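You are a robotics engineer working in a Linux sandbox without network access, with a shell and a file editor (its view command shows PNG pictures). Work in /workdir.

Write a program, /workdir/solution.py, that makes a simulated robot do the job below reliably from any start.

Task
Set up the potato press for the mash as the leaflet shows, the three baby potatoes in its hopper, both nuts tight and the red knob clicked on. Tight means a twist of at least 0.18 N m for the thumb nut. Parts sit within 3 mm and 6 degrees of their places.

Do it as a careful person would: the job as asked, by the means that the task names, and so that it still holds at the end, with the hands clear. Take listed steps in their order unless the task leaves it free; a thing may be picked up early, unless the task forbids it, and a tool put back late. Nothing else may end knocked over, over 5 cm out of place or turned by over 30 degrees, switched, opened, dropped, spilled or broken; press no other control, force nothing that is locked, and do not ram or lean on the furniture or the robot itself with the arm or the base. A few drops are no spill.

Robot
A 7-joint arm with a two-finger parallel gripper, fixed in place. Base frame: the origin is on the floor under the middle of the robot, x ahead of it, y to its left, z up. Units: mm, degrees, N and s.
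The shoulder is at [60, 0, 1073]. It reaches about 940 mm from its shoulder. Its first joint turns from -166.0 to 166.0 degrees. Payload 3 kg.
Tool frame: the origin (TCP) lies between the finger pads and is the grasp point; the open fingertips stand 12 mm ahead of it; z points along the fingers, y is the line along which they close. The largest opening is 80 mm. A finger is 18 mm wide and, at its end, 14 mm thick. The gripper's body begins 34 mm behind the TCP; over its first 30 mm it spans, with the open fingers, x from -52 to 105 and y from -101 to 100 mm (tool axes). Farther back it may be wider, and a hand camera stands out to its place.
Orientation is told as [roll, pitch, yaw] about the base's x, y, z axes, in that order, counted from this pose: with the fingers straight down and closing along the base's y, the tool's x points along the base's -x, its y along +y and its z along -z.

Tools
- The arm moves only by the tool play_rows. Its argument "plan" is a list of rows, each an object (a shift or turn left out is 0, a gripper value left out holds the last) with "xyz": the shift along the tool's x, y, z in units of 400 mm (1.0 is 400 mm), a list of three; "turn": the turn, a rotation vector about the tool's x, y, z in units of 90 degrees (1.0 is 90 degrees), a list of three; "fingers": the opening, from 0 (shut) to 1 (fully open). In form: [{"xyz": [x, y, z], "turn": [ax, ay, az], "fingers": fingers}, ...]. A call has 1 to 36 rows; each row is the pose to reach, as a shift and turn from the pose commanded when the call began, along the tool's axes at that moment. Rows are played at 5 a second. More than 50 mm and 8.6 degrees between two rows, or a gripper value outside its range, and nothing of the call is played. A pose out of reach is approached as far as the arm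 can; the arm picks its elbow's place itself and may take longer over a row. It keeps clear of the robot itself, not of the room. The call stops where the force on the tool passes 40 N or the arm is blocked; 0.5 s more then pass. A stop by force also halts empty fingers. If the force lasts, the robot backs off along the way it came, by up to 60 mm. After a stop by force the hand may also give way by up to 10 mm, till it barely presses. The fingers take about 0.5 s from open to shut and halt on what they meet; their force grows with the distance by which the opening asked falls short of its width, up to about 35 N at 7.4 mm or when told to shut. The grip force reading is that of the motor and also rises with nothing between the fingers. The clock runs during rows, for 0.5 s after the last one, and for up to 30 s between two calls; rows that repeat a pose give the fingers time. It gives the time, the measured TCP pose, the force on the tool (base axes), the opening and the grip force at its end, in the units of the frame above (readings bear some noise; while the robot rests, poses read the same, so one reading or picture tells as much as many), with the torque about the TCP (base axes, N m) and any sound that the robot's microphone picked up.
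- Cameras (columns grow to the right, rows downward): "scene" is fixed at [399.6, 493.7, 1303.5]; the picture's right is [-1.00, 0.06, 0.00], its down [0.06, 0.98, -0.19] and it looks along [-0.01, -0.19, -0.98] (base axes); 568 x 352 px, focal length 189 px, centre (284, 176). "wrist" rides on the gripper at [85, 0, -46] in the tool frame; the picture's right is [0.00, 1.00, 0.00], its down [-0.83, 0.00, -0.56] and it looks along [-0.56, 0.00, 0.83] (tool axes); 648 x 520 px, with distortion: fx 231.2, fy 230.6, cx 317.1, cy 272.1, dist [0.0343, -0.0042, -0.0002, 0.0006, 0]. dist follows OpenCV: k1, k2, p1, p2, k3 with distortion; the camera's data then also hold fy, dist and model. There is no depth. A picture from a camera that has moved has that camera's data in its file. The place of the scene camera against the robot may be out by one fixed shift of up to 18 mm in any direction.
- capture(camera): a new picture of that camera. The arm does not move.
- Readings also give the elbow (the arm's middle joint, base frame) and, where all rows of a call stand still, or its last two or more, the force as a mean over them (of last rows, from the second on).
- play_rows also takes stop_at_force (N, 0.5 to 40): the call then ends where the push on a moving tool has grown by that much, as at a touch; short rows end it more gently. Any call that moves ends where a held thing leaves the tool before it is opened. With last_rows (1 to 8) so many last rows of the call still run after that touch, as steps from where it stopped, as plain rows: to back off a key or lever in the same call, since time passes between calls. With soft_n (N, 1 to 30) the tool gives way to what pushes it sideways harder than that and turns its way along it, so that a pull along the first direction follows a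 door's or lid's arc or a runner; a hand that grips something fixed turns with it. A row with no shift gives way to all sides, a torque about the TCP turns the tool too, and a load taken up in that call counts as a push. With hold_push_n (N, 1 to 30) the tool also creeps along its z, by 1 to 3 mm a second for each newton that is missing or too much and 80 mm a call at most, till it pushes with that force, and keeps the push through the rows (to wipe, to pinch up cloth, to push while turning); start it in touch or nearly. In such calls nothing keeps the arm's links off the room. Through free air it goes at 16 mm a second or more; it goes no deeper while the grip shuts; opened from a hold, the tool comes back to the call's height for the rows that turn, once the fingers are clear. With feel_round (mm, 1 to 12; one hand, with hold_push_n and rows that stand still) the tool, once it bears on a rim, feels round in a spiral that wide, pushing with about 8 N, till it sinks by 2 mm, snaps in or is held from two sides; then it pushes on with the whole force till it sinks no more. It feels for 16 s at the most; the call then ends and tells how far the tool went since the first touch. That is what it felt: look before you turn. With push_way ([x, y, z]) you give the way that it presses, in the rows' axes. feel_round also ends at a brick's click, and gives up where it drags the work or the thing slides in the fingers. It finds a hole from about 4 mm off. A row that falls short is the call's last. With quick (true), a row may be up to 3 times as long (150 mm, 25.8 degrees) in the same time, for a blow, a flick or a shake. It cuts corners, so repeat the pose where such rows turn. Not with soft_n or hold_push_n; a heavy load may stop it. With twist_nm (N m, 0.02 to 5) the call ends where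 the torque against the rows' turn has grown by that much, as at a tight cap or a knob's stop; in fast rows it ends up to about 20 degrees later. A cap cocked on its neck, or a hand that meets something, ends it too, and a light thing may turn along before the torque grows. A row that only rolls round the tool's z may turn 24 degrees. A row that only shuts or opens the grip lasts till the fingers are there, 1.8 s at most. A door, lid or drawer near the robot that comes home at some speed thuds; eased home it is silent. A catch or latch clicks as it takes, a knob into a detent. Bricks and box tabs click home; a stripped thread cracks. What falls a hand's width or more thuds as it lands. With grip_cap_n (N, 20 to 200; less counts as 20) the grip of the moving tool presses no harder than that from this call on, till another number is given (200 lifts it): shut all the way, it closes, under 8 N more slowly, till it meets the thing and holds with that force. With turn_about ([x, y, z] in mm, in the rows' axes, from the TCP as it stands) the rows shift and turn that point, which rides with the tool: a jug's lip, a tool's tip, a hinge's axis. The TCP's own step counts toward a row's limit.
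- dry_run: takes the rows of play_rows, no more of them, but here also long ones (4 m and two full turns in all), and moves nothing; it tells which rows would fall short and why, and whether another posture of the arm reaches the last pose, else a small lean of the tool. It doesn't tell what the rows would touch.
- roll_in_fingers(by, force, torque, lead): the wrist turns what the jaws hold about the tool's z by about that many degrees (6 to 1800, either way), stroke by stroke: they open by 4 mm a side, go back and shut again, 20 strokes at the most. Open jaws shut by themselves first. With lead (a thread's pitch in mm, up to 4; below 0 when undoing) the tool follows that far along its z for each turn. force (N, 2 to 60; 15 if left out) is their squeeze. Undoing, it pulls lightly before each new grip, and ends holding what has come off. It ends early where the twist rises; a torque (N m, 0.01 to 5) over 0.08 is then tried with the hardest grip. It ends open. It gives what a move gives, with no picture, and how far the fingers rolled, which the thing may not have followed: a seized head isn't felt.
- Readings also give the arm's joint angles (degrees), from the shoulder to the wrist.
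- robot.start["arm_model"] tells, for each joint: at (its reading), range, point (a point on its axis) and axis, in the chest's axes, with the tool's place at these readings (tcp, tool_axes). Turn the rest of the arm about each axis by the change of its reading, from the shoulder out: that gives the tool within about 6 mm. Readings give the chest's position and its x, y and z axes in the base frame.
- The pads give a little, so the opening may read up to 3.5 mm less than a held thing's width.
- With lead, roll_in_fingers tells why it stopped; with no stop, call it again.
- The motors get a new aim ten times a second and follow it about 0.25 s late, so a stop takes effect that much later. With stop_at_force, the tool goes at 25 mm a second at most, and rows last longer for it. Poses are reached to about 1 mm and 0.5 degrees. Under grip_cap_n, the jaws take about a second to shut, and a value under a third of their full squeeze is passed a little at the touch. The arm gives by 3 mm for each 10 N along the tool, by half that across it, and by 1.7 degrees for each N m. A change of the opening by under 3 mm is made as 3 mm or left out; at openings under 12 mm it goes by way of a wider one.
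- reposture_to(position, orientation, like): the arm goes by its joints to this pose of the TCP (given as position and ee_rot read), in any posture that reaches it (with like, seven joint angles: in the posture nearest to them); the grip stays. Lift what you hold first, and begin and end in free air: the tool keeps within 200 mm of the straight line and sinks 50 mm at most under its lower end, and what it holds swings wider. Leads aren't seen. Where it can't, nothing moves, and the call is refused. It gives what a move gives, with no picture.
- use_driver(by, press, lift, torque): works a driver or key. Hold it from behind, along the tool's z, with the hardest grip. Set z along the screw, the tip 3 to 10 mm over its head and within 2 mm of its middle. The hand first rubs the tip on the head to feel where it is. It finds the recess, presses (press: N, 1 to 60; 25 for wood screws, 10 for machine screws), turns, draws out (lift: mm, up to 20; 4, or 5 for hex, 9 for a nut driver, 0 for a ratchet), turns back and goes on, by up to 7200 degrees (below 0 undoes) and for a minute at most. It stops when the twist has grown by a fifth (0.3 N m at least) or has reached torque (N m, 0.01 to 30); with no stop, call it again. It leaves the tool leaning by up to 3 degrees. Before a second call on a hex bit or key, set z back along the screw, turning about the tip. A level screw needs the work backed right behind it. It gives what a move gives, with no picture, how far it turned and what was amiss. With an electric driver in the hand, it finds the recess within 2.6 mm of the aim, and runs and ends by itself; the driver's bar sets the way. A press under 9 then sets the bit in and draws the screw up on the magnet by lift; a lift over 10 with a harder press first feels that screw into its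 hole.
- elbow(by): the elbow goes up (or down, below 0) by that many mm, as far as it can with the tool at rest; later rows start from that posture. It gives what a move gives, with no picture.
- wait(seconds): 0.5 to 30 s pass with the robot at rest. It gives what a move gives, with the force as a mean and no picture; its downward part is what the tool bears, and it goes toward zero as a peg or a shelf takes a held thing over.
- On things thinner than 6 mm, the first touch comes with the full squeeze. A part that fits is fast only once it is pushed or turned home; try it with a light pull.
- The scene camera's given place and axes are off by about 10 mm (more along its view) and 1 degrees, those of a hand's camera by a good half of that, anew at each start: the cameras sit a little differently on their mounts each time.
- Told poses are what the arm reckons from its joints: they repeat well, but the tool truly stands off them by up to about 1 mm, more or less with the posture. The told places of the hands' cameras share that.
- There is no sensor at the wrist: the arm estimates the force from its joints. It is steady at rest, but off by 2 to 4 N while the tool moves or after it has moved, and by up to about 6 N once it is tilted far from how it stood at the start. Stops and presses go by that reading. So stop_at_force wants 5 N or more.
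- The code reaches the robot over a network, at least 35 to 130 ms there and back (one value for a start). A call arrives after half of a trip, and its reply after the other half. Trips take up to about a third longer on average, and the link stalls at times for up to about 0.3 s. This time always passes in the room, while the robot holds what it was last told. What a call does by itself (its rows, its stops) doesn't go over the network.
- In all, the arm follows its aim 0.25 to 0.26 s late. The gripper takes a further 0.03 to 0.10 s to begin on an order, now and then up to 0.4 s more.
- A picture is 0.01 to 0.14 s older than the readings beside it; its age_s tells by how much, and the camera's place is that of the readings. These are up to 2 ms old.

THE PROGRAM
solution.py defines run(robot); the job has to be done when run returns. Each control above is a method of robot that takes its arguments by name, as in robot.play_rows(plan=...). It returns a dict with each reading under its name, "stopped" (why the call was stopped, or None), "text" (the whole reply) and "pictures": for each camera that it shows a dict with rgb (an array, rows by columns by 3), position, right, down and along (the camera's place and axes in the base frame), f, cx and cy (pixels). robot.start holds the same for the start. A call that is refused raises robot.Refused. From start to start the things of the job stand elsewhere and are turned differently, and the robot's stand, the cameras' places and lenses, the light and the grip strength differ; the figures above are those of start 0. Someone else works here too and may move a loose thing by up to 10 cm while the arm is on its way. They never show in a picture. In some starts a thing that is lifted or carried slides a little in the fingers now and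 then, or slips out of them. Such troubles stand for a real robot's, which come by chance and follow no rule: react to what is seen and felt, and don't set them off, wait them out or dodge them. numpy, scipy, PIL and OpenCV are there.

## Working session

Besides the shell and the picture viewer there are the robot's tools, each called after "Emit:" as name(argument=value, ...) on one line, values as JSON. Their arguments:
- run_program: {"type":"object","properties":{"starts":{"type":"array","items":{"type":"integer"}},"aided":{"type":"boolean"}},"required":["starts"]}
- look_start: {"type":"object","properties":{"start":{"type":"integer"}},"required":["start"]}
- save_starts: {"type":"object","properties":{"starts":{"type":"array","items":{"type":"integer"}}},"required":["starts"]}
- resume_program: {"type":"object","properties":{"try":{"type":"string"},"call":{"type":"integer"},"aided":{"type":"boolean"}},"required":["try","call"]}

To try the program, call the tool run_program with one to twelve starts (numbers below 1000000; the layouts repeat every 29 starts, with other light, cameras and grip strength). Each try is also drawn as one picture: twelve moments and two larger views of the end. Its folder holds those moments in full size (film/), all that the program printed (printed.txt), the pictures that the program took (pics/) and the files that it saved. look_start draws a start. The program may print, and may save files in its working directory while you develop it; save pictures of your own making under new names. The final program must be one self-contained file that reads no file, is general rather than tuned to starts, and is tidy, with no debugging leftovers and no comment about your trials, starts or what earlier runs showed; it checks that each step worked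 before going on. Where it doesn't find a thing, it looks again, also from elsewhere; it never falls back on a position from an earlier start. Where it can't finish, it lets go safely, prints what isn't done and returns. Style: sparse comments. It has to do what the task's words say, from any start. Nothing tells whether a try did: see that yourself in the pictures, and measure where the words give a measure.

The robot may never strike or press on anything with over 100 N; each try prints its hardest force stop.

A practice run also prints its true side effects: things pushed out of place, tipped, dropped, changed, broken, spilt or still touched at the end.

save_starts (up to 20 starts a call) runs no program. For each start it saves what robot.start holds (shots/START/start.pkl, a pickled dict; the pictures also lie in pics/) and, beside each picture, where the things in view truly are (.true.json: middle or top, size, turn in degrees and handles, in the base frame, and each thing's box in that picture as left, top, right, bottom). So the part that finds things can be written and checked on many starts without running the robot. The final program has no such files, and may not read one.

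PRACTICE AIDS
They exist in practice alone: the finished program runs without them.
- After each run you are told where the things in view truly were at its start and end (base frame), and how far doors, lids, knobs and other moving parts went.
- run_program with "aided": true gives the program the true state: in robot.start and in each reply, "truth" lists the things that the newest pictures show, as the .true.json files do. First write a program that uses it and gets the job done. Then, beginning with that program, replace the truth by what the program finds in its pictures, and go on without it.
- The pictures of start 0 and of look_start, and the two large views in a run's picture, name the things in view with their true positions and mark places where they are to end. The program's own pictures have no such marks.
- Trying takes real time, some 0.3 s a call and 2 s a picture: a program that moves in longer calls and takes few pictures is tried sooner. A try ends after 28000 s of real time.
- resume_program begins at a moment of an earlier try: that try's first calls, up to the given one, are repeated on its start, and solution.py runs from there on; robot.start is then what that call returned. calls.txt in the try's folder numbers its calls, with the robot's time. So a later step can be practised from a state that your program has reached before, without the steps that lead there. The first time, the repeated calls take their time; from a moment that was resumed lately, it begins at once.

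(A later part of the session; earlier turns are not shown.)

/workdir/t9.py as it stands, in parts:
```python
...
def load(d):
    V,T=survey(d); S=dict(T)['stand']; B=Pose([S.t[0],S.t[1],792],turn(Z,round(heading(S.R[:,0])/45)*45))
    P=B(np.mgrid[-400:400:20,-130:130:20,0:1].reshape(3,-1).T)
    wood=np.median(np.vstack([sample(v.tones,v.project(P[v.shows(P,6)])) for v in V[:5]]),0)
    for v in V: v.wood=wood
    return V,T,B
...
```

View /workdir/runs/045_start254/film.png

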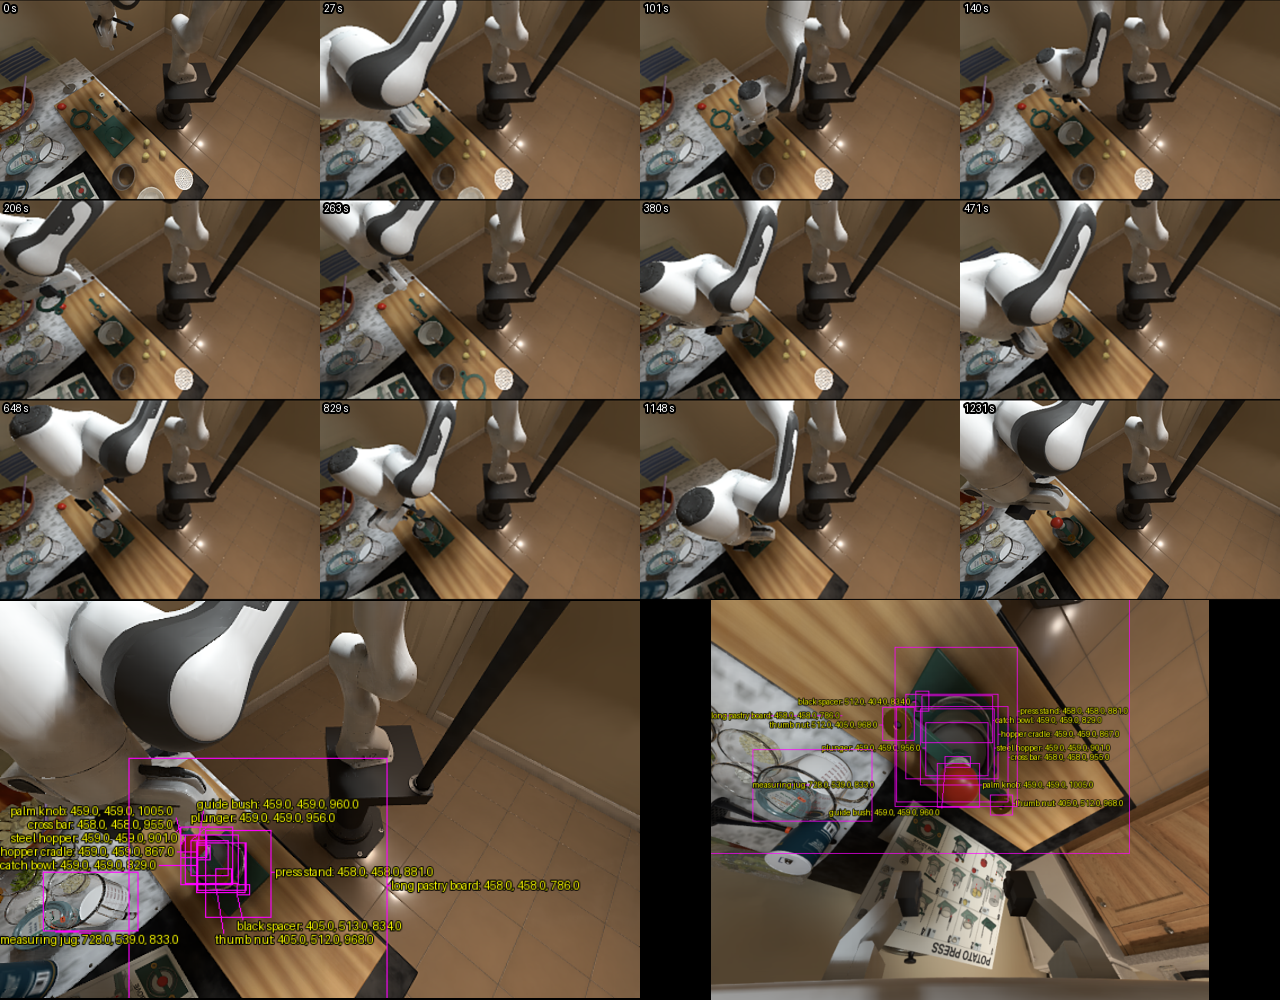

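View /workdir/runs/045_start264/film.png

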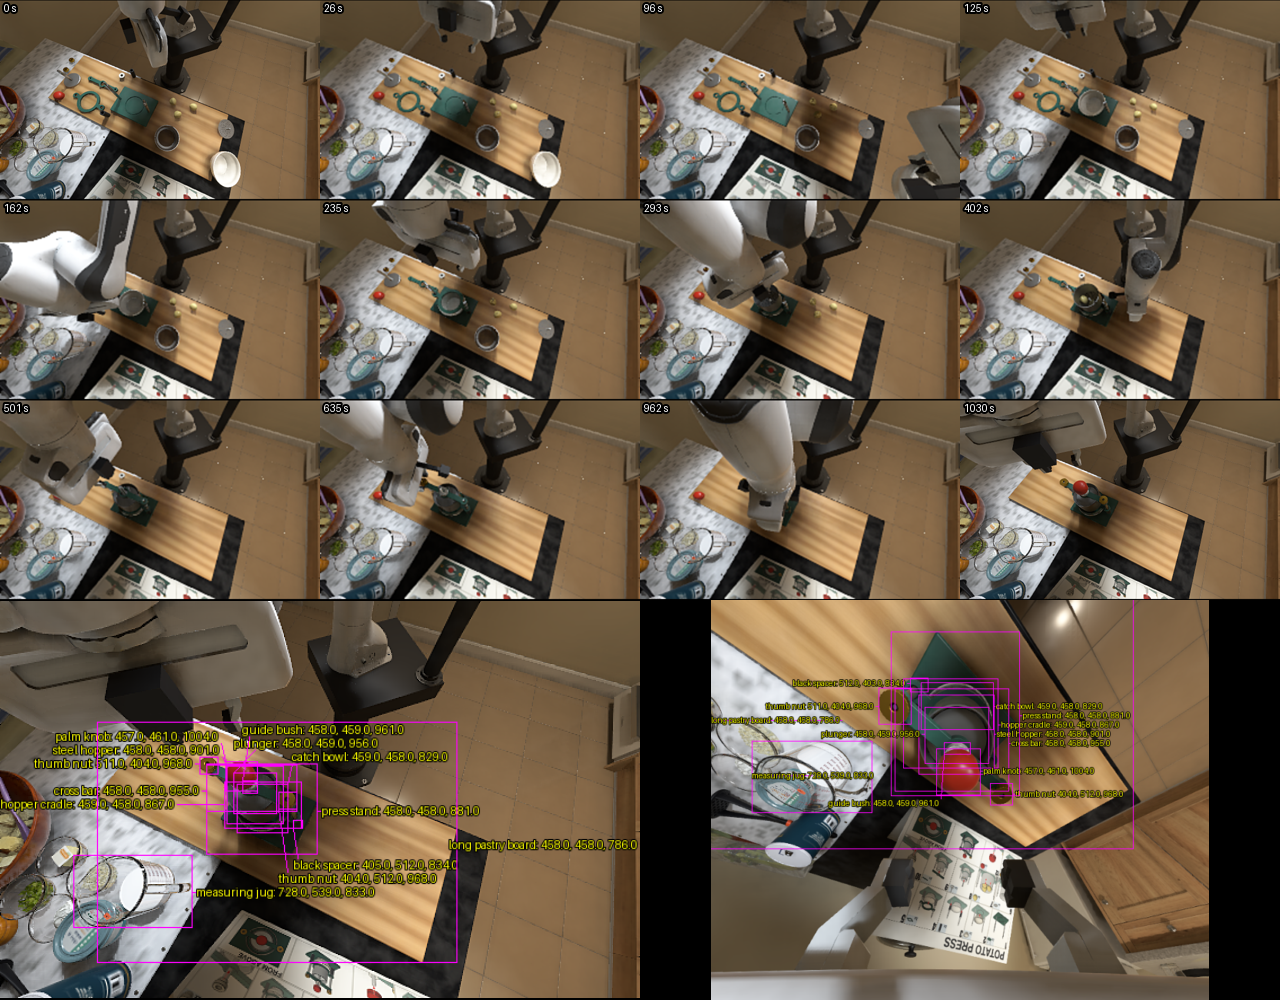

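```bash
cd /workdir && sed -n 1356,1669p solution.py
```

```text
# ---------------------------------------------------------------- the job

class Job(Bench):
    def seated(self, kind):
        return [t for t in self.things if t.kind == kind and t.seated]

    def on_rod(self, above=0.0):
        """The point in line with the plunger's rod that lies so much higher than its end."""
        plunger, = self.seated('plunger')
        return plunger.pose(Z * (plunger.shape.height + above / plunger.pose.axis[2]))

    def places(self, step):
        """The poses at which the step's part may be let go."""
        seat = self.stand.pose @ Pose(step.seat)
        if step.kind == 'potato':
            ring = [seat @ Pose(R=turn(Z, a)) @ Pose(23 * Y) for a in range(0, 360, 10)]
            # They go a third of the way round from each other, or the plunger would tip over on them.
            gaps = [min([np.linalg.norm((t.pose.t - p.t)[:2]) for t in self.seated('potato')], default=0) for p in ring]
            misfits = abs(np.array(gaps) - 40)
            return [q for p, misfit in zip(ring, misfits) if misfit < misfits.min() + 1.5 for q in spun(SHAPES['potato'], p)]
        if step.kind == 'knob':
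            seat.t = self.on_rod(1)
        return spun(SHAPES[step.kind], seat.shifted(Z * (12 if step.kind == 'nut' else 0.4)))

    def in_the_way(self, thing):
        """Whether the growing press would put a loose part out of the hand's reach before its turn has come."""
        if thing.seated or np.linalg.norm(self.stand.pose.local(thing.middle)[:2]) > 170:
            return False
        before = STEPS[:max(k for k, step in enumerate(STEPS) if step.kind == thing.kind)]
        still_loose = [t for t in self.things if t is not thing and all(step.kind != t.kind for step in before)]
        picks = pick_choices(thing, Relief(self.board, still_loose + self.finished(before)))
        return not picks or picks[0].cost > 1.2

    def clear_the_way(self):
        for attempt in range(4):
            with self.noting():
                self.recover(attempt)
                for thing in list(filter(self.in_the_way, self.things)):
                    self.park(thing)
                return

    def hindrance(self, thing):
        """The loose neighbour, if there is one, that keeps the hand from a part."""
        if thing.doubtful or pick_choices(thing, self.relief(thing)):
            return None
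        loose = [t for t in self.things if t is not thing and not t.seated]
        for other in sorted(loose, key=lambda t: np.linalg.norm(t.middle - thing.middle))[:3]:
            if pick_choices(thing, Relief(self.board, [t for t in self.things if t not in (thing, other)])):
                return other

    def fetch(self, step):
        """Take the step's part in a way that lets it be fitted; where there is none, stand it somewhere better first."""
        for _ in range(4):
            loose = [t for t in self.things if t.kind == step.kind and not t.seated]
            if not loose:
                raise Mishap(f'the {step.kind} is not to be seen')
            places, best, chosen = self.places(step), Choice(), None
            for thing in [t for t in loose if t.tilt < (30 if t.shape.radius > 25 else 6)]:
                relief = self.relief(thing)
                picks = [p for p in pick_choices(thing, relief) if step.kind != 'nut' or angle(p.tool.axis, -Z) < 1]
                pick = plan_transfer(thing, picks, lambda held: put_choice(thing, held, places, step.fall - 1.2, relief))
                if pick.cost < best.cost:
                    best, chosen = pick, thing
            if chosen:
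                return self.take(chosen, best.tool)
            thing = max(loose, key=lambda t: len(pick_choices(t, self.relief(t))))
            self.park(self.hindrance(thing) or thing)
        raise Mishap(f'there is no way to take the {step.kind}')

    def hover(self, step):
        """Carry the load to just over its entry and return the place that it is to go down to."""
        for _ in range(3):
            choice = put_choice(self.load, self.held, self.places(step), step.fall, self.relief())
            if choice.cost == np.inf:
                raise Mishap(f'the {step.kind} is held the wrong way')
            place = choice.tool @ self.held
            if step.kind == 'nut':
                place.R = pointing(heading(place.t - ARM_SHOULDER) + TWIST_MIDDLE + 90) @ self.held.R
            over = place.shifted(Z * max(self.stand.pose.t[2] + step.entry + 8 - place.t[2], 8))
            if step.kind in ON_ROD:
                over.t = self.on_rod(8)
            self.travel(over @ self.held.inverse())
            if self.check_load() < 3:
                break
        self.move(over @ self.held.inverse())
        return place

    def insert(self, step):
        """Thread the load in and let go of it once it is seen to have come down straight."""
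        for attempt in range(4):
            place = self.hover(step)
            if step.kind in ON_ROD:
                over_posts = self.stand.pose.t[2] + POST_TOP + 3
                depth = min(14, self.on_rod()[2] - over_posts)
                if not self.lower(Pose(self.on_rod(5 - depth) - 5 * Z, place.R), attempt > 0):
                    continue
                self.move(Pose([*place.t[:2], over_posts], place.R) @ self.held.inverse(), step=3)
            if self.lower(place, attempt > 0):
                if step.entry == HOPPER_TOP:
                    return self.release()
                self.check_load()
                if self.load.shape.apart(self.load.pose, place) < 6:
                    return self.release()
        raise Mishap(f'the {step.kind} does not go in')

    def check_seat(self, thing, seat):
        """Record a part as seated if it is seen at its seat, from one side or another."""
        shape, others, least = thing.shape, self.others(thing), LEAST_MATCH[thing.kind]
        seat = min(spun(shape, seat), key=lambda p: np.linalg.norm(turn_vector(p.R @ thing.pose.R.T)))
        thing.pose, thing.seated, views = seat, True, []
        distance = 260 - 0.6 * self.board.local(seat.t)[2]
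        for yaw in (None, -60, 60):
            views.append(self.look() if yaw is None else self.look_at(seat(shape.middle), distance, yaw))
            pose = refine(shape, seat, views, [1, 1, 0.5, 0.7, 0.7, 0.01 if shape.round else 1], others, (5, 3, 2, 2))
            score = match(shape, pose, views, others)[0] * (shape.apart(pose, seat) < 3.3)
            if score > 0.8 * least:
                return
        tilts, steps = np.arange(-24, 25, 8), np.arange(-18, 19, 3)
        best, pose = find_near(shape, seat, views[1:], np.eye(3), shape.middle, lattice(steps, steps, np.arange(0, 25, 3)),
                               lattice(tilts, tilts, [0] if shape.round else tilts), [3] * 6, others)
        off = np.linalg.norm(pose(shape.middle) - seat(shape.middle)) if thing.kind in FASTENERS else shape.apart(pose, seat)
        faintly = not thing.doubtful and score > 0.4 * least and best < 1.3 * score
        if not (faintly or (best > 0.8 * least and off < 5)):
            thing.pose, thing.seated = pose, thing.kind in FASTENERS
            raise Mishap(f'the {thing.kind} does not sit')

    def measure_plunger(self):
        """Find how the plunger rests on the potatoes, for its rod has to go through what follows."""
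        thing = next(t for t in self.things if t.kind == 'plunger')
        views = [self.look_at(self.stand.pose((0, 0, 195)), 150, yaw) for yaw in (-45, 45)]
        score, pose = find_plunger(thing.pose, self.stand.pose.t, views, self.others(thing))
        if score < (1.15 if thing.doubtful else 0.7) * LEAST_MATCH['plunger']:
            raise Mishap('the plunger is not in the hopper')
        thing.pose, thing.seated, thing.doubtful = pose, True, False

    def count_potatoes(self, side):
        """Find the potatoes that lie in the hopper; a coarse picture shows those in its shadow best."""
        self.travel(within_reach(Pose(self.stand.pose(turn(Z, side) @ [0, 70, 215]), pointing(self.outward + side))), 80)
        view, shape = self.look().shrunk(3), SHAPES['potato']
        walls = [(t.shape, t.pose) for t in self.seated('hopper')]
        shifts = np.mgrid[-32:33:1.5, -32:33:1.5, 0:1].reshape(3, -1).T
        shifts = shifts[np.linalg.norm(shifts, axis=1) < 32]
        poses = [self.stand.pose @ Pose((0, 0, 87), turn(Z, yaw)) for yaw in range(0, 180, 30)]
        scores = np.array([match(shape, pose, [view], shifts=shifts) for pose in poses])
        self.things = [t for t in self.things if t not in self.seated('potato')]
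        for _ in range(self.missing('potato')):
            k, n = np.unravel_index(scores.argmax(), scores.shape)
            pose = refine(shape, poses[k].shifted(shifts[n]), [view], [3, 3, 0.5, 0.1, 0.1, 20], walls)
            score = match(shape, pose, [view], walls)[0]
            if score < 0.75 * LEAST_MATCH['potato']:
                break
            self.things.append(Thing('potato', pose, True))
            scores[:, np.linalg.norm(shifts - shifts[n], axis=1) < 22] = 0
        return len(self.seated('potato'))

    def verify(self, step, thing):
        """Look whether the step's part is in its place."""
        if step.kind == 'potato':
            thing.seated = True
            if all(self.count_potatoes(side) < step.number for side in (0, -60, 60)):
                raise Mishap('the potato is not in the hopper')
        elif step.kind == 'plunger':
            self.measure_plunger()
        else:
            self.check_seat(thing, thing.pose if step.kind == 'knob' else self.stand.pose @ Pose(step.seat))
        if step.kind == 'bowl':
            thing.seated = False
            self.follow_stand()
            thing.seated = True
        if step.kind == 'bar':
            self.measure_plunger()
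            if np.linalg.norm(self.on_rod(thing.middle[2] - self.on_rod()[2]) - thing.middle) > 11:
                thing.seated = False
                raise Mishap('the rod does not pass through the bar')

    def in_place(self, step):
        """Whether the step's part is in its seat already; one that is not plainly on the table may have dropped there."""
        seat = self.stand.pose @ Pose(step.seat)
        if len(self.seated(step.kind)) >= step.number:
            self.verify(step, min(self.seated(step.kind), key=lambda t: np.linalg.norm(t.pose.t - seat.t)))
            return True
        doubtful = [t for t in self.things if t.kind == step.kind and t.doubtful and not t.seated]
        if not (doubtful or self.missing(step.kind)) or step.kind in FASTENERS:
            return False
        before, thing = self.things, Thing(step.kind, seat, doubtful=True)
        self.things = [t for t in before if t not in doubtful] + [thing]
        with contextlib.suppress(Mishap):
            self.verify(step, thing)
            return True
        self.things = before
        return False

    def load_height(self):
        return self.stand.pose.local((self.arm.pose @ self.held).t)[2]

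    def roll(self, degrees, step, **options):
        count = int(np.ceil(abs(degrees) / step))
        plan = [{'turn': [0, 0, degrees * (k + 1) / count / 90]} for k in range(count)]
        self.arm.read(self.robot.play_rows(plan=plan, **options))
        return self.arm.reply['moment'][2]

    def start_nut(self):
        """Set the nut on the tip of its post and turn it till the thread holds it."""
        self.arm.move(self.arm.pose.shifted(Z * (POST_TOP - 7 - self.load_height())), stop_at_force=5, step=1)
        self.feel_round()
        for _ in range(2):
            self.roll(100, 12, hold_push_n=4)
        start = self.arm.pose
        self.arm.move(start.shifted(5 * Z), stop_at_force=6, step=0.7)
        self.check_grip()
        if self.arm.pose.t[2] - start.t[2] > 3.5:
            return False
        self.arm.move(start, step=1)
        return self.load_height() > POST_TOP - 8

    def tighten(self):
        """Turn the nut on with the full grip; True once the wrist, whose readings scatter, has felt enough twist."""
        self.arm.move(Pose(self.arm.pose.t, pointing(heading(self.arm.pose.t - ARM_SHOULDER) + TWIST_MIDDLE + 50)))
        idle = np.mean([self.roll(2.5, 3) for _ in range(12)])
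        self.arm.shut()
        self.check_grip()
        twists = [self.roll(2.5, 3) - idle for _ in range(6)]
        while len(twists) < 30 and np.mean(twists[-6:]) < TIGHT + 0.12:
            twists.append(self.roll(2.5, 3) - idle)
        # A weak grip rides over the knurl before that, and then the peaks of the twist count.
        return len(twists) < 30 or ndimage.uniform_filter1d(twists, 5)[2:-6].max() > TIGHT + 0.04

    def fit_nut(self, step):
        self.hover(step)
        grip = self.held.inverse()
        if np.linalg.norm(grip.t[:2]) > 2.5 or grip.t[2] > self.load.shape.height + 7 or angle(grip.axis, -Z) > 4:
            raise Mishap('the nut has shifted in the fingers')
        if not self.start_nut():
            raise Mishap('the nut does not take the thread')
        self.load.pose, self.load.seated = self.stand.pose @ Pose(step.seat), True
        for turns in range(2, 18, 2):
            self.arm.read(self.robot.roll_in_fingers(by=720, force=15, torque=0.3, lead=PITCH))
            if self.arm.reply['stopped'] or turns >= 6:
                if self.tighten():
                    return self.release()
                self.arm.fingers(self.load.hold.width + 12)
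        raise Mishap('the nut does not get tight')

    def fit_knob(self, step):
        place, rod_end = self.hover(step), self.stand.pose.local(self.on_rod())[2]
        self.arm.move(place.shifted(-20 * Z) @ self.held.inverse(), stop_at_force=5, step=1)
        if self.load_height() > rod_end - 3:
            self.feel_round()
        touch = self.arm.pose
        for force in (10, 15, 20, 25, 30, 40, 50):
            if not 2 < rod_end - self.load_height() < 18:
                raise Mishap('the knob is not on the rod')
            if force <= 30:
                self.arm.read(self.robot.play_rows(plan=[{}] * 8, hold_push_n=force, push_way=(-Z @ self.arm.pose.R).tolist()))
            else:
                self.arm.move(touch, step=5)
                self.arm.move(touch.shifted(-(4 + 0.3 * force) * Z), step=1 if force == 40 else 2.5)
            if 'snap' in self.arm.reply.get('heard', ''):
                self.load.seated = True
                return self.release()
        raise Mishap('the knob does not click')

    @contextlib.contextmanager
    def noting(self):
        """Note a mishap for the next attempt to put right."""
        try:
            yield
        except Mishap as mishap:
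            self.mishap = mishap

    def recover(self, attempt):
        """After a mishap, empty the hand and look over the table again, from a new place each time."""
        if self.mishap:
            self.free_hand()
            views = self.sweep(*((290, 90), (260, 50), (230, 10))[attempt % 3])
            if not self.stand_is_at(self.stand.pose, views[1:4]):
                self.measure_stand(views[1:4], 105)
            self.take_stock(views)
            self.mishap = None

    def carry_out(self, step):
        fit = {'nut': self.fit_nut, 'knob': self.fit_knob}.get(step.kind, self.insert)
        for attempt in range(12):
            with self.noting():
                self.recover(attempt)
                if not self.in_place(step):
                    if step.kind in ('spacer', 'cradle', 'hopper', 'bar', 'nut'):
                        self.follow_stand()
                    if step.kind == 'knob' or (step.kind in ON_ROD and attempt):
                        self.measure_plunger()
                    self.fetch(step)
                    thing = self.load
                    fit(step)
                    self.verify(step, thing)
                return
            # A fastener that has taken hold cannot be fetched again.
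            if step.kind in FASTENERS and len(self.seated(step.kind)) == step.number:
                break
        raise self.mishap


def run(robot):
    job, left = Job(robot), list(STEPS)
    try:
        job.find_stand()
        job.survey()
        job.clear_the_way()
        while left:
            job.carry_out(left[0])
            left.pop(0)
    except (Mishap, robot.Refused) as trouble:
        print(f'Stopped, as {trouble}. Not done:', ', '.join(step.kind for step in left))
        job.free_hand()
    job.arm.move(within_reach(job.arm.pose.shifted(60 * Z)))
```

```bash
cd /workdir && sed -n 947,1355p solution.py
```

```text
# ---------------------------------------------------------------- looking, taking and putting down

SURVEY_VIEWS = ((-70, 0, (0, 0, 60), 330), (0, -22, (0, 0, 130), 260), (0, 22, (0, -40, 60), 290),
                (80, 0, (0, -20, 60), 330), (170, 0, (0, -60, 60), 330), (170, 25, (0, -20, 60), 290))
TIPS = (0, 10, 20, 35, 50, 70, 95, 105)


class Mishap(Exception):
    """Something went wrong that another attempt may put right."""


def looking_at(target, distance, yaw, tilt=0.0):
    """The tool pose whose camera looks at a point from that distance."""
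    R = pointing(yaw, tilt)
    return Pose(target - R @ (np.array([85, 0, -46]) + distance * np.array([-0.562, 0, 0.827])), R)


def fit_in_hand(shape, held, view, others):
    slack = [0.5, 0.4, 0.5, 0.7, 0.7, 0.5]
    pose = refine(shape, view.tool @ held, [view], slack, others, (5, 3, 2), view.tool.R, pivot=held.inverse().t)
    return view.tool.inverse() @ pose


class Bench:
    """The arm, and what is known of the things on the table."""

    def __init__(self, robot):
        self.robot, self.arm = robot, Arm(robot)
        self.mount, self.wood = Pose(), USUAL_WOOD
        self.board = self.stand = self.seen_stand = None
        self.things, self.phantoms, self.overview = [], [], []
        self.load = self.held = self.seen_held = self.handled = self.mishap = None

    @property
    def outward(self):
        return heading(self.board.R[:, 1])

    @property
    def spots(self):
        return self.board(np.mgrid[-540:601:60, -125:236:60, 0:1].reshape(3, -1).T)

    def look(self):
        picture = self.robot.capture(camera='wrist')['pictures']['wrist']
        return View(picture, self.arm.pose, self.arm.opening, self.mount, self.wood)

    def relief(self, without=None, extra=()):
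        return Relief(self.board, [t for t in self.things if t is not without and t is not self.load] + list(extra))

    def others(self, thing=None):
        """Shapes and poses of the things round this one, or of all."""
        return [(t.shape, t.pose) for t in self.things
                if t is not thing and (thing is None or np.linalg.norm((t.pose.t - thing.pose.t)[:2]) < 200)]

    def move(self, goal, **options):
        """Go to a pose, and go on if the load is reported lost while it is still felt."""
        for _ in range(4):
            if self.arm.move(goal, **options):
                return
            if not (self.holding() and 'left the tool' in (self.arm.reply['stopped'] or '')):
                break
        raise Mishap(self.arm.reply['stopped'] or 'a pose was out of reach')

    def travel(self, goal, opening=None):
        """Go to a pose over the top of all that is in the way."""
        relief, start = self.relief(), self.arm.pose
        load = self.held(self.load.shape.cloud) if self.load else np.zeros((0, 3))
        height = max(start.t[2], goal.t[2])
        for _ in range(4):
            up, over = (within_reach(Pose([*p.t[:2], height], p.R)) for p in (start, goal))
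            rise = relief.rise(Postures(glide(up, over, 15, 5)), max(self.arm.opening, opening or 0), load).max()
            if rise < -10:
                break
            height += rise + 16
        if height > start.t[2] + 2:
            self.move(up, settle=0)
        if self.arm.elbow_astray:
            self.move(within_reach(up.shifted(25 * Z)), settle=0)
            self.arm.raise_elbow()
        if height > goal.t[2] + 2:
            self.move(over, opening=opening, settle=0)
            opening = None
        self.move(goal, opening=opening)

    def look_at(self, target, distance, yaw, tilt=0.0):
        self.travel(within_reach(looking_at(target, distance, self.outward + yaw, tilt)), 80)
        return self.look()

    def stand_hints(self):
        for name, picture in self.robot.start['pictures'].items():
            yield green_patch(View(picture, self.arm.pose if name == 'wrist' else None))
        for azimuth in (90, 45, 0, -45):
            self.arm.move(Pose(turn(Z, azimuth) @ [450, 0, BOARD_LEVEL + 300], pointing(azimuth)))
            yield green_patch(self.look())

    def find_stand(self):
        shape = SHAPES['stand']
        for hint in (hint for hint in self.stand_hints() if hint is not None):
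            azimuth = heading(hint - ARM_SHOULDER)
            self.arm.move(within_reach(looking_at(hint + 50 * Z, 330, azimuth)))
            frame = Pose([*hint[:2], BOARD_LEVEL])
            found = search(shape, [self.look()], frame, frame(np.mgrid[-30:31:60, -30:31:60, 0:1].reshape(3, -1).T))
            if found and found[0][0] > LEAST_MATCH['stand']:
                self.board = min(spun(shape, found[0][1]), key=lambda p: abs(wrap(heading(p.R[:, 1]) - azimuth)))
                self.stand = Thing('stand', self.board, True)
                self.things.append(self.stand)
                return
        raise Mishap('the stand is not to be seen')

    def sweep(self, height=260, back=50):
        views = []
        for u in (370, 185, 0, -185, -370):
            self.travel(within_reach(Pose(self.board((u, -back, height)), pointing(self.outward))), 80)
            views.append(self.look())
        return views

    def survey(self):
        """Calibrate the hand camera, measure the stand and find the parts."""
        views = self.sweep()
        for yaw, tilt, target, distance in SURVEY_VIEWS:
            self.arm.move(within_reach(looking_at(self.board(target), distance, self.outward + yaw, tilt)))
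            views.append(self.look())
        self.mount = calibrate(views)
        for view in views:
            view.camera = view.told @ self.mount
        wood = self.board(np.mgrid[-400:400:20, -130:130:20, 0:1].reshape(3, -1).T)
        self.wood = np.median(np.vstack([sample(v.tones, v.project(wood[v.shows(wood, 6)])) for v in views[:5]]), axis=0)
        for view in views:
            view.wood = self.wood
        self.measure_stand(views, 30)
        self.board = self.stand.pose
        self.follow_stand()
        self.take_stock(views[:5])

    def measure_stand(self, views, within):
        """Find the stand near where it is thought to be."""
        shape, steps, slack = self.stand.shape, np.arange(-within, within + 1, 3), [20, 20, 9, 0.01, 0.01, 9]
        score, pose = find_near(shape, self.stand.pose, views, np.eye(3), shape.middle, lattice(steps, steps, [0]),
                                lattice([0], [0], np.arange(-within, within + 1, 15) / 4), slack)
        if score < 0.6 * LEAST_MATCH['stand']:
            raise Mishap('the stand is not to be seen')
        self.shift_stand(refine(shape, pose, views, slack) @ self.stand.pose.inverse())

    def shift_stand(self, change):
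        for thing in self.things:
            if thing.seated:
                thing.pose = change @ thing.pose
        if self.seen_stand:
            self.seen_stand = change @ self.seen_stand

    def stand_is_at(self, pose, views):
        return match(self.stand.shape, pose, views, self.others(self.stand))[0] > 0.6 * LEAST_MATCH['stand']

    def follow_stand(self):
        """Follow the stand if it has been nudged; it is always seen from the same place, so the camera's errors cancel."""
        views = [self.look_at(self.stand.middle, 260, 0)]
        pose = refine(self.stand.shape, self.seen_stand or self.stand.pose, views, [3, 3, 0.01, 0.01, 0.01, 2],
                      self.others(self.stand), (6, 4, 3, 2, 2))
        if not self.stand_is_at(pose, views):
            raise Mishap('the stand has moved')
        self.seen_stand = self.seen_stand or pose
        self.shift_stand(pose @ self.seen_stand.inverse())

    def missing(self, kind):
        return max(PARTS[kind] - sum(t.kind == kind for t in self.things), 0)

    def take_stock(self, views):
        """Forget the loose parts that are no longer where they were, and search for those that are missing."""
        self.overview, faint = views, []
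        untouched = [t for t in self.things if t.seated or t is not self.handled]
        for thing in [t for t in self.things if not t.seated]:
            near, others = nearest_views(views, thing.middle), self.others(thing)
            thing.pose = settle(thing.shape, thing.pose, near, self.board, others)
            score = match(thing.shape, thing.pose, near, others)[0]
            if score < 1.3 * LEAST_MATCH[thing.kind]:
                self.things.remove(thing)
                faint.append((thing.kind, score, thing.pose))
        for kind in filter(self.missing, PARTS):
            for score, pose in search(SHAPES[kind], views, self.board, self.spots, self.others()):
                self.admit(kind, score, pose, 1.3)
        for kind, score, pose in faint:
            self.admit(kind, score, pose, 0.85)
        for thing in [t for t in self.things if self.handled and t not in untouched and t.kind in EASILY_UPSET]:
            self.examine(thing)
        for kind in filter(self.missing, PARTS):
            for score, pose in search_widely(SHAPES[kind], views, self.board, self.spots, self.others()):
                if self.admit(kind, score, pose, 0.85) and kind in EASILY_UPSET:
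                    self.examine(self.things[-1])
        self.phantoms = [t for t in self.phantoms if not self.missing(t.kind)]

    def admit(self, kind, score, pose, margin):
        thing = Thing(kind, pose, doubtful=margin < 1)
        if score > margin * LEAST_MATCH[kind] and self.missing(kind) and self.plausible(thing):
            self.things.append(thing)
        return thing in self.things

    def examine(self, thing):
        """See from close by, and from three sides, whether a small part is really there and which way it lies."""
        shape, others, relief, views = thing.shape, self.others(thing), self.relief(), []
        for yaw in (-70, 0, 70):
            tool = within_reach(looking_at(thing.middle, 150, heading(thing.middle - ARM_SHOULDER) + yaw))
            rise = max(relief.rise(Postures([tool]), 80).max() + 10, 0)
            self.travel(within_reach(tool.shifted(rise * Z)), 80)
            views.append(self.look())
        spot = np.r_[thing.middle[:2], self.board.t[2]]
        finds = search_widely(shape, [view.shrunk(2) for view in views], self.board, [spot], others)
        poses = [settle(shape, pose, views, self.board, others) for pose in [thing.pose] + [pose for _, pose in finds]]
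        afloat = [pose.t[2] - resting(self.board, shape, pose.R, pose([shape.middle]))[0, 2] > 3 for pose in poses]
        scores = [match(shape, pose, views, others)[0] for pose in poses] * np.where(afloat, 0.85, 1)
        if thing.doubtful and scores.max() < LEAST_MATCH[thing.kind]:
            return self.disbelieve(thing)
        thing.pose, thing.doubtful = poses[scores.argmax()], scores.max() < 1.3 * LEAST_MATCH[thing.kind]

    def disbelieve(self, thing):
        self.things.remove(thing)
        self.phantoms.append(thing)

    def plausible(self, thing):
        alike = [t for t in self.things if t.shape.colour == thing.shape.colour and thing.doubtful]
        return (all(overlap(thing, t) < 0.3 for t in self.things)
                and all(np.linalg.norm((t.middle - thing.middle)[:2]) > 15 for t in alike)
                and all(t.kind != thing.kind or thing.shape.apart(t.pose, thing.pose) > 6 for t in self.phantoms))

    def take(self, thing, tool):
        """Look at a part from close by, grasp it and lift it."""
        grasp, back, planned, self.handled = thing.pose.inverse() @ tool, way_out(tool), thing.middle, thing
        self.travel(tool.shifted(65 * back), thing.hold.width + 2 * thing.hold.play)
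        view, others = self.look(), self.others(thing)
        views = [view] + (nearest_views(self.overview, planned) if thing.tilt > 1 else [])
        thing.pose = settle(thing.shape, thing.pose, views, self.board, others, (6, 4, 3, 2))
        score = match(thing.shape, thing.pose, [view], others)[0]
        if score < 0.7 * LEAST_MATCH[thing.kind]:
            self.disbelieve(thing)
            raise Mishap(f'the {thing.kind} is not there')
        if np.linalg.norm(thing.middle - planned) > 5:
            raise Mishap(f'the {thing.kind} has moved')
        tool = thing.pose @ grasp
        self.move(tool.shifted(25 * back), settle=0)
        self.arm.move(tool, stop_at_force=10)
        if np.linalg.norm(self.arm.pose.t - tool.t) > 3:
            thing.blocked += (tool,)
            raise Mishap(f'the hand met something on its way to the {thing.kind}')
        if thing.kind == 'potato':
            self.close_softly()
        else:
            self.arm.shut()
        if self.arm.opening < 1.5 or abs(self.arm.opening - thing.hold.width) > (8 if thing.kind == 'potato' else 5):
            raise Mishap(f'the fingers missed the {thing.kind}')
        tool, pinched = self.arm.pose, thing.pose(grasp.t if any(thing.hold.at[:2]) else thing.hold.at)
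        thing.pose = thing.pose.shifted(tool.R[:, 1] * -tool.local(pinched)[1])
        if thing.kind != 'potato':
            self.inspect_grip(thing)
        self.load, self.held, thing.doubtful = thing, tool.inverse() @ thing.pose, False
        self.move(tool.shifted(50 * Z), step=20)

    def inspect_grip(self, thing):
        """See how a part stands between the shut fingers; from here a small one shows which way up it is."""
        view, shape, others = self.look(), thing.shape, self.others(thing)
        slack = [2, 2, 0.15, 0.3, 0.3, 0.01 if shape.round else 3]
        starts = [thing.pose, thing.pose @ shape.flip] if thing.kind in EASILY_UPSET and thing.tilt < 6 else [thing.pose]
        poses = [refine(shape, start, [view], slack, others, (8, 5, 3, 2)) for start in starts]
        scores = [match(shape, pose, [view], others)[0] for pose in poses]
        thing.pose = poses[np.argmax(scores)]
        in_sight = Outline(shape, thing.pose, view, others).share > 0.1
        if np.argmax(scores) or (in_sight and scores[0] < 0.4 * LEAST_MATCH[thing.kind]):
            raise Mishap(f'the {thing.kind} is not held as planned')
        self.seen_held = fit_in_hand(shape, view.tool.inverse() @ thing.pose, view, others)

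    def close_softly(self):
        """Close in on soft food a little at a time; the jaws only make such small changes by way of a wider opening."""
        for opening in np.arange(36, 25, -0.55):
            self.arm.fingers(opening)
            self.arm.read(self.robot.wait(seconds=0.5))
            if self.arm.reply['grip_force'] > 1.8:
                return
            self.arm.fingers(opening + 4)
        raise Mishap('the fingers missed the potato')

    def check_load(self):
        """Look at the load, follow it if it has slid in the fingers, and return by how much it has."""
        self.check_grip()
        if self.load.kind == 'potato':
            return 0.0
        view, thing = self.look(), self.load
        thing.pose = view.tool @ self.held
        shape, others, least = thing.shape, self.others(thing), LEAST_MATCH[thing.kind]
        now = fit_in_hand(shape, self.seen_held, view, others)
        score = match(shape, view.tool @ now, [view], others)[0]
        by_the_wall = abs(self.held(shape.middle)[1]) > 20
        turns = lattice([-3, 0, 3] if by_the_wall else [0], np.arange(-18, 19, 3),
                        np.arange(-9, 10, 3) if by_the_wall and not shape.round else [0])
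        for sideways in (0, 9):
            shifts = lattice(np.arange(-sideways, sideways + 1, 1.5), [0], np.arange(-6, 13, 1.0))
            slack = [0.5 + sideways / 6, 0.7, 2, 2, 4, 3 if by_the_wall else 0.7]
            better, pose = find_near(shape, view.tool @ self.seen_held, [view], view.tool.R, self.held.inverse().t, shifts, turns,
                                     slack, others)
            if better > max(1.2 * score + 0.03 + shape.apart(pose, view.tool @ now) / 200, 0.5 * least):
                score, now = better, view.tool.inverse() @ pose
        if score < 0.25 * least:
            raise Mishap(f'the {thing.kind} is askew in the fingers')
        slide = shape.apart(now, self.seen_held)
        self.held, self.seen_held = now @ self.seen_held.inverse() @ self.held, now
        thing.pose = view.tool @ self.held
        return slide

    def lower(self, place, feeling=False):
        """Bring the load down to a place; False if it catches on the way."""
        goal = place @ self.held.inverse()
        for attempt in range(3 if feeling else 2):
            if attempt == 2:
                self.feel_round()
                goal = Pose([*self.arm.pose.t[:2], min(goal.t[2], self.arm.pose.t[2])], goal.R)
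            self.arm.move(goal, stop_at_force=8, step=4)
            self.check_grip()
            if self.arm.pose.t[2] - goal.t[2] < 2:
                return True
        return False

    def feel_round(self):
        start = self.arm.pose
        self.arm.read(self.robot.play_rows(plan=[{}] * 5, hold_push_n=6, feel_round=4, push_way=(-Z @ start.R).tolist()))

    def holding(self):
        return (self.load is not None and self.arm.opening > max(self.load.hold.width - 9, 1.5)
                and self.arm.reply['grip_force'] > 0.7)

    def check_grip(self):
        if not self.holding():
            raise Mishap(f'the {self.load.kind} has slipped out')

    def release(self):
        thing, tool = self.load, self.arm.pose
        thing.pose = tool @ self.held
        self.arm.fingers(self.arm.opening + 8)
        self.load = None
        self.move(tool.shifted(60 * way_out(tool)), step=20)

    def finished(self, steps):
        return [Thing(step.kind, self.stand.pose @ Pose(step.seat), True) for step in steps]

    def free_places(self, thing):
        """Places on the board at which a thing stands clear of all others and can be taken from above."""
        relief, shape = self.relief(thing, self.finished(STEPS)), thing.shape
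        spots = self.board(np.mgrid[-380:381:20, -120:121:20, 0:1].reshape(3, -1).T)
        gaps = cKDTree(np.vstack([t.pose(t.shape.points) for t in self.things if t is not thing])[:, :2]).query(spots[:, :2])[0]
        u, v, _ = abs(self.board.local(spots)).T
        room = np.minimum(gaps - 15, np.minimum(BOARD_HALF[0] - u, BOARD_HALF[1] - v) - 8) - shape.radius
        held = Pose(thing.hold.at + thing.hold.above * Z, pointing(0)).inverse()
        rated = []
        for k in np.flatnonzero(room > min(room.max() - 3, 0)):
            places = [Pose(spots[k], self.board.R @ turn(Z, spin)) for spin in range(0, 360, 30)]
            cost = put_choice(thing, held, places, thing.hold.give, relief).cost
            rated.append((cost - min(room[k], 50) / 80 + np.linalg.norm(spots[k] - thing.pose.t) / 2000, places))
        return [place for _, places in sorted(rated, key=lambda entry: entry[0])[:6] for place in places]

    def rest_choice(self, thing, held, places, tip, relief):
        """The best way to set a thing down, tipped by so many degrees to spare the hand that much lean."""
        turns = [turn(np.cross(p.R @ held.R[2], -Z), tip) @ p.R for p in places]
        places = [Pose(resting(self.board, thing.shape, R, p.t[None])[0], R) for p, R in zip(places, turns)]
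        return put_choice(thing, held, places, 4 + tip / 20, relief)

    def set_down(self, places):
        """Put the load down at one of these places, as nearly upright as the hand can."""
        thing, relief = self.load, self.relief()
        choices = (self.rest_choice(thing, self.held, places, tip, relief) for tip in TIPS)
        choice = next((choice for choice in choices if choice.cost < np.inf), None)
        if not choice:
            raise Mishap(f'there is no way to set the {thing.kind} down')
        place = choice.tool @ self.held
        self.travel(choice.tool.shifted(20 * Z))
        with contextlib.suppress(Mishap):
            self.check_load()
        self.check_grip()
        self.lower(place)
        self.release()
        if angle(place.axis, Z) > 1:
            self.take_stock(self.sweep())
        else:
            thing.pose = settle(thing.shape, place, [self.look()], self.board, self.others(thing), (8, 6, 4, 3, 2))

    def park(self, thing):
        """Move a part to a free place on the board; one that has fallen over is turned towards upright."""
        places, relief = self.free_places(thing), self.relief(thing)
        either_way = [thing.pose]
        if thing.shape.reversible and thing.tilt > 45:
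            either_way.append(thing.pose @ thing.shape.flip)
        for tip, pose in itertools.product([tip for tip in TIPS if tip <= max(thing.tilt - 20, 0)], either_way):
            thing.pose = pose
            picks = pick_choices(thing, relief)
            pick = plan_transfer(thing, picks, lambda held: self.rest_choice(thing, held, places, tip, relief))
            if pick.tool:
                self.take(thing, pick.tool)
                return self.set_down(places)
        if thing.doubtful:
            self.disbelieve(thing)
        raise Mishap(f'there is no way to move the {thing.kind}')

    def free_hand(self):
        """Get the hand empty and clear, whatever it was doing."""
        if self.holding() and not self.load.seated:
            self.arm.move(self.arm.pose.shifted(40 * Z), step=10)
            with contextlib.suppress(Mishap, self.robot.Refused):
                return self.set_down(self.free_places(self.load))
            if self.holding():
                self.arm.move(Pose([*self.arm.pose.t[:2], self.board.t[2]], self.arm.pose.R), stop_at_force=6, step=4)
        self.load = None
        self.arm.fingers(min(self.arm.opening + 10, 80))
        self.arm.move(self.arm.pose.shifted(50 * way_out(self.arm.pose)), step=10)
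```

```bash
cd /workdir && ls runs/045_start254/pics | head -10; ls runs/045_start254/pics | wc -l; cat runs/045_start254/pics/$(ls runs/045_start254/pics | grep json | sed -n 5p); for s in $(seq 254 265); do echo $s $(tail -1 runs/045_start$s/calls.txt) $(grep -c capture runs/045_start$s/calls.txt) $(wc -c < runs/045_start$s/printed.txt); done
```

```text
000_scene.json
000_scene.png
000_wrist.json
000_wrist.png
002_wrist.json
002_wrist.png
006_wrist.json
006_wrist.png
008_wrist.json
008_wrist.png
222
{"position": [492.2, 237.0, 1100.1], "right": [-0.7037, 0.7105, 0.0009], "down": [0.5877, 0.5813, 0.5628], "along": [0.3993, 0.3966, -0.8266], "f": 231.2, "cx": 317.1, "cy": 272.1, "fy": 230.6, "dist": [0.0343, -0.0042, -0.0002, 0.0006, 0], "model": "radial", "age_s": 0.102}254 560 1230.7 s play_rows 109 0
255 550 1159.5 s play_rows 110 0
256 504 1061.1 s play_rows 94 0
257 574 1185.8 s play_rows 112 0
258 494 1090.5 s play_rows 92 0
259 625 1254.1 s play_rows 106 0
260 475 1061.3 s play_rows 93 0
261 494 1087.0 s play_rows 96 0
262 480 1100.8 s play_rows 94 0
263 655 1359.1 s play_rows 138 0
264 491 1029.6 s play_rows 89 0
265 457 1023.1 s play_rows 87 0
```

```bash
cd /workdir && cat > /tmp/sweeps.py <<'E'
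import json,glob,numpy as np,os
from PIL import Image, ImageDraw
for s in range(254,266):
    d=f'runs/045_start{s}'
    calls=[l.split() for l in open(d+'/calls.txt')]
    caps=[(int(c[0]),float(c[1])) for c in calls if c[3]=='capture']
    fs=sorted(glob.glob(d+'/pics/*_wrist.json'))[1:]
    P=np.array([json.load(open(f))['position'] for f in fs]);A=np.array([json.load(open(f))['along'] for f in fs])
    out=[];k=0
    while k+4<len(P):
        g=np.linalg.norm(np.diff(P[k:k+5],axis=0),axis=1)
        if np.all(abs(g-185)<60) and np.all(A[k:k+5]@A[k]>0.995) and np.linalg.norm(P[k]-P[k+4])>600:
            out.append(k);k+=5
        else:k+=1
    print(s,len(fs),len(caps),[(k,caps[k]) for k in out])
    ims=[]
    for k in out[1:]:
        row=[]
        for j in range(k-4,k+5):
            im=Image.open(fs[j].replace('.json','.png')).convert('RGB').resize((260,208))
            ImageDraw.Draw(im).text((3,3),f'{s} #{caps[j][0]} {caps[j][1]:.0f}s',fill=(255,255,0))
            row.append(np.array(im))
        ims.append(np.hstack(row[:6]))
    if ims: Image.fromarray(np.vstack(ims)).save(f'/tmp/rec_{s}.png')
E
python3 /tmp/sweeps.py; ls /tmp/rec_*.png
```

```text
254 109 109 [(1, (5, 8.2)), (40, (137, 257.9)), (70, (348, 589.0))]
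255 110 110 [(1, (5, 7.8)), (15, (46, 110.1)), (48, (161, 294.1)), (55, (185, 328.9))]
256 94 94 [(1, (5, 7.9)), (14, (41, 99.5))]
257 112 112 [(1, (5, 7.5)), (14, (39, 92.8)), (24, (82, 159.1))]
258 92 92 [(1, (5, 8.8))]
259 106 106 [(1, (5, 7.6)), (15, (44, 102.8)), (87, (507, 950.2))]
260 93 93 [(1, (5, 8.1)), (54, (260, 437.1))]
261 96 96 [(1, (5, 8.3))]
262 94 94 [(1, (5, 7.7))]
263 138 138 [(1, (5, 8.0)), (22, (66, 140.8)), (49, (168, 317.4)), (57, (195, 355.2)), (119, (554, 1054.7))]
264 89 89 [(1, (5, 7.8))]
265 87 87 [(1, (5, 7.9))]
/tmp/rec_254.png
/tmp/rec_255.png
/tmp/rec_256.png
/tmp/rec_257.png
/tmp/rec_259.png
/tmp/rec_260.png
/tmp/rec_263.png
```

```bash
cd /tmp && python3 -c "
from PIL import Image; import numpy as np
a=np.vstack([np.array(Image.open(f'/tmp/rec_{s}.png')) for s in (254,255,256)]);Image.fromarray(a).save('/tmp/recA.png');print(a.shape)
a=np.vstack([np.array(Image.open(f'/tmp/rec_{s}.png')) for s in (257,259,260)]);Image.fromarray(a).save('/tmp/recB.png');print(a.shape)
"
```

```text
(1248, 1560, 3)
(1040, 1560, 3)
```

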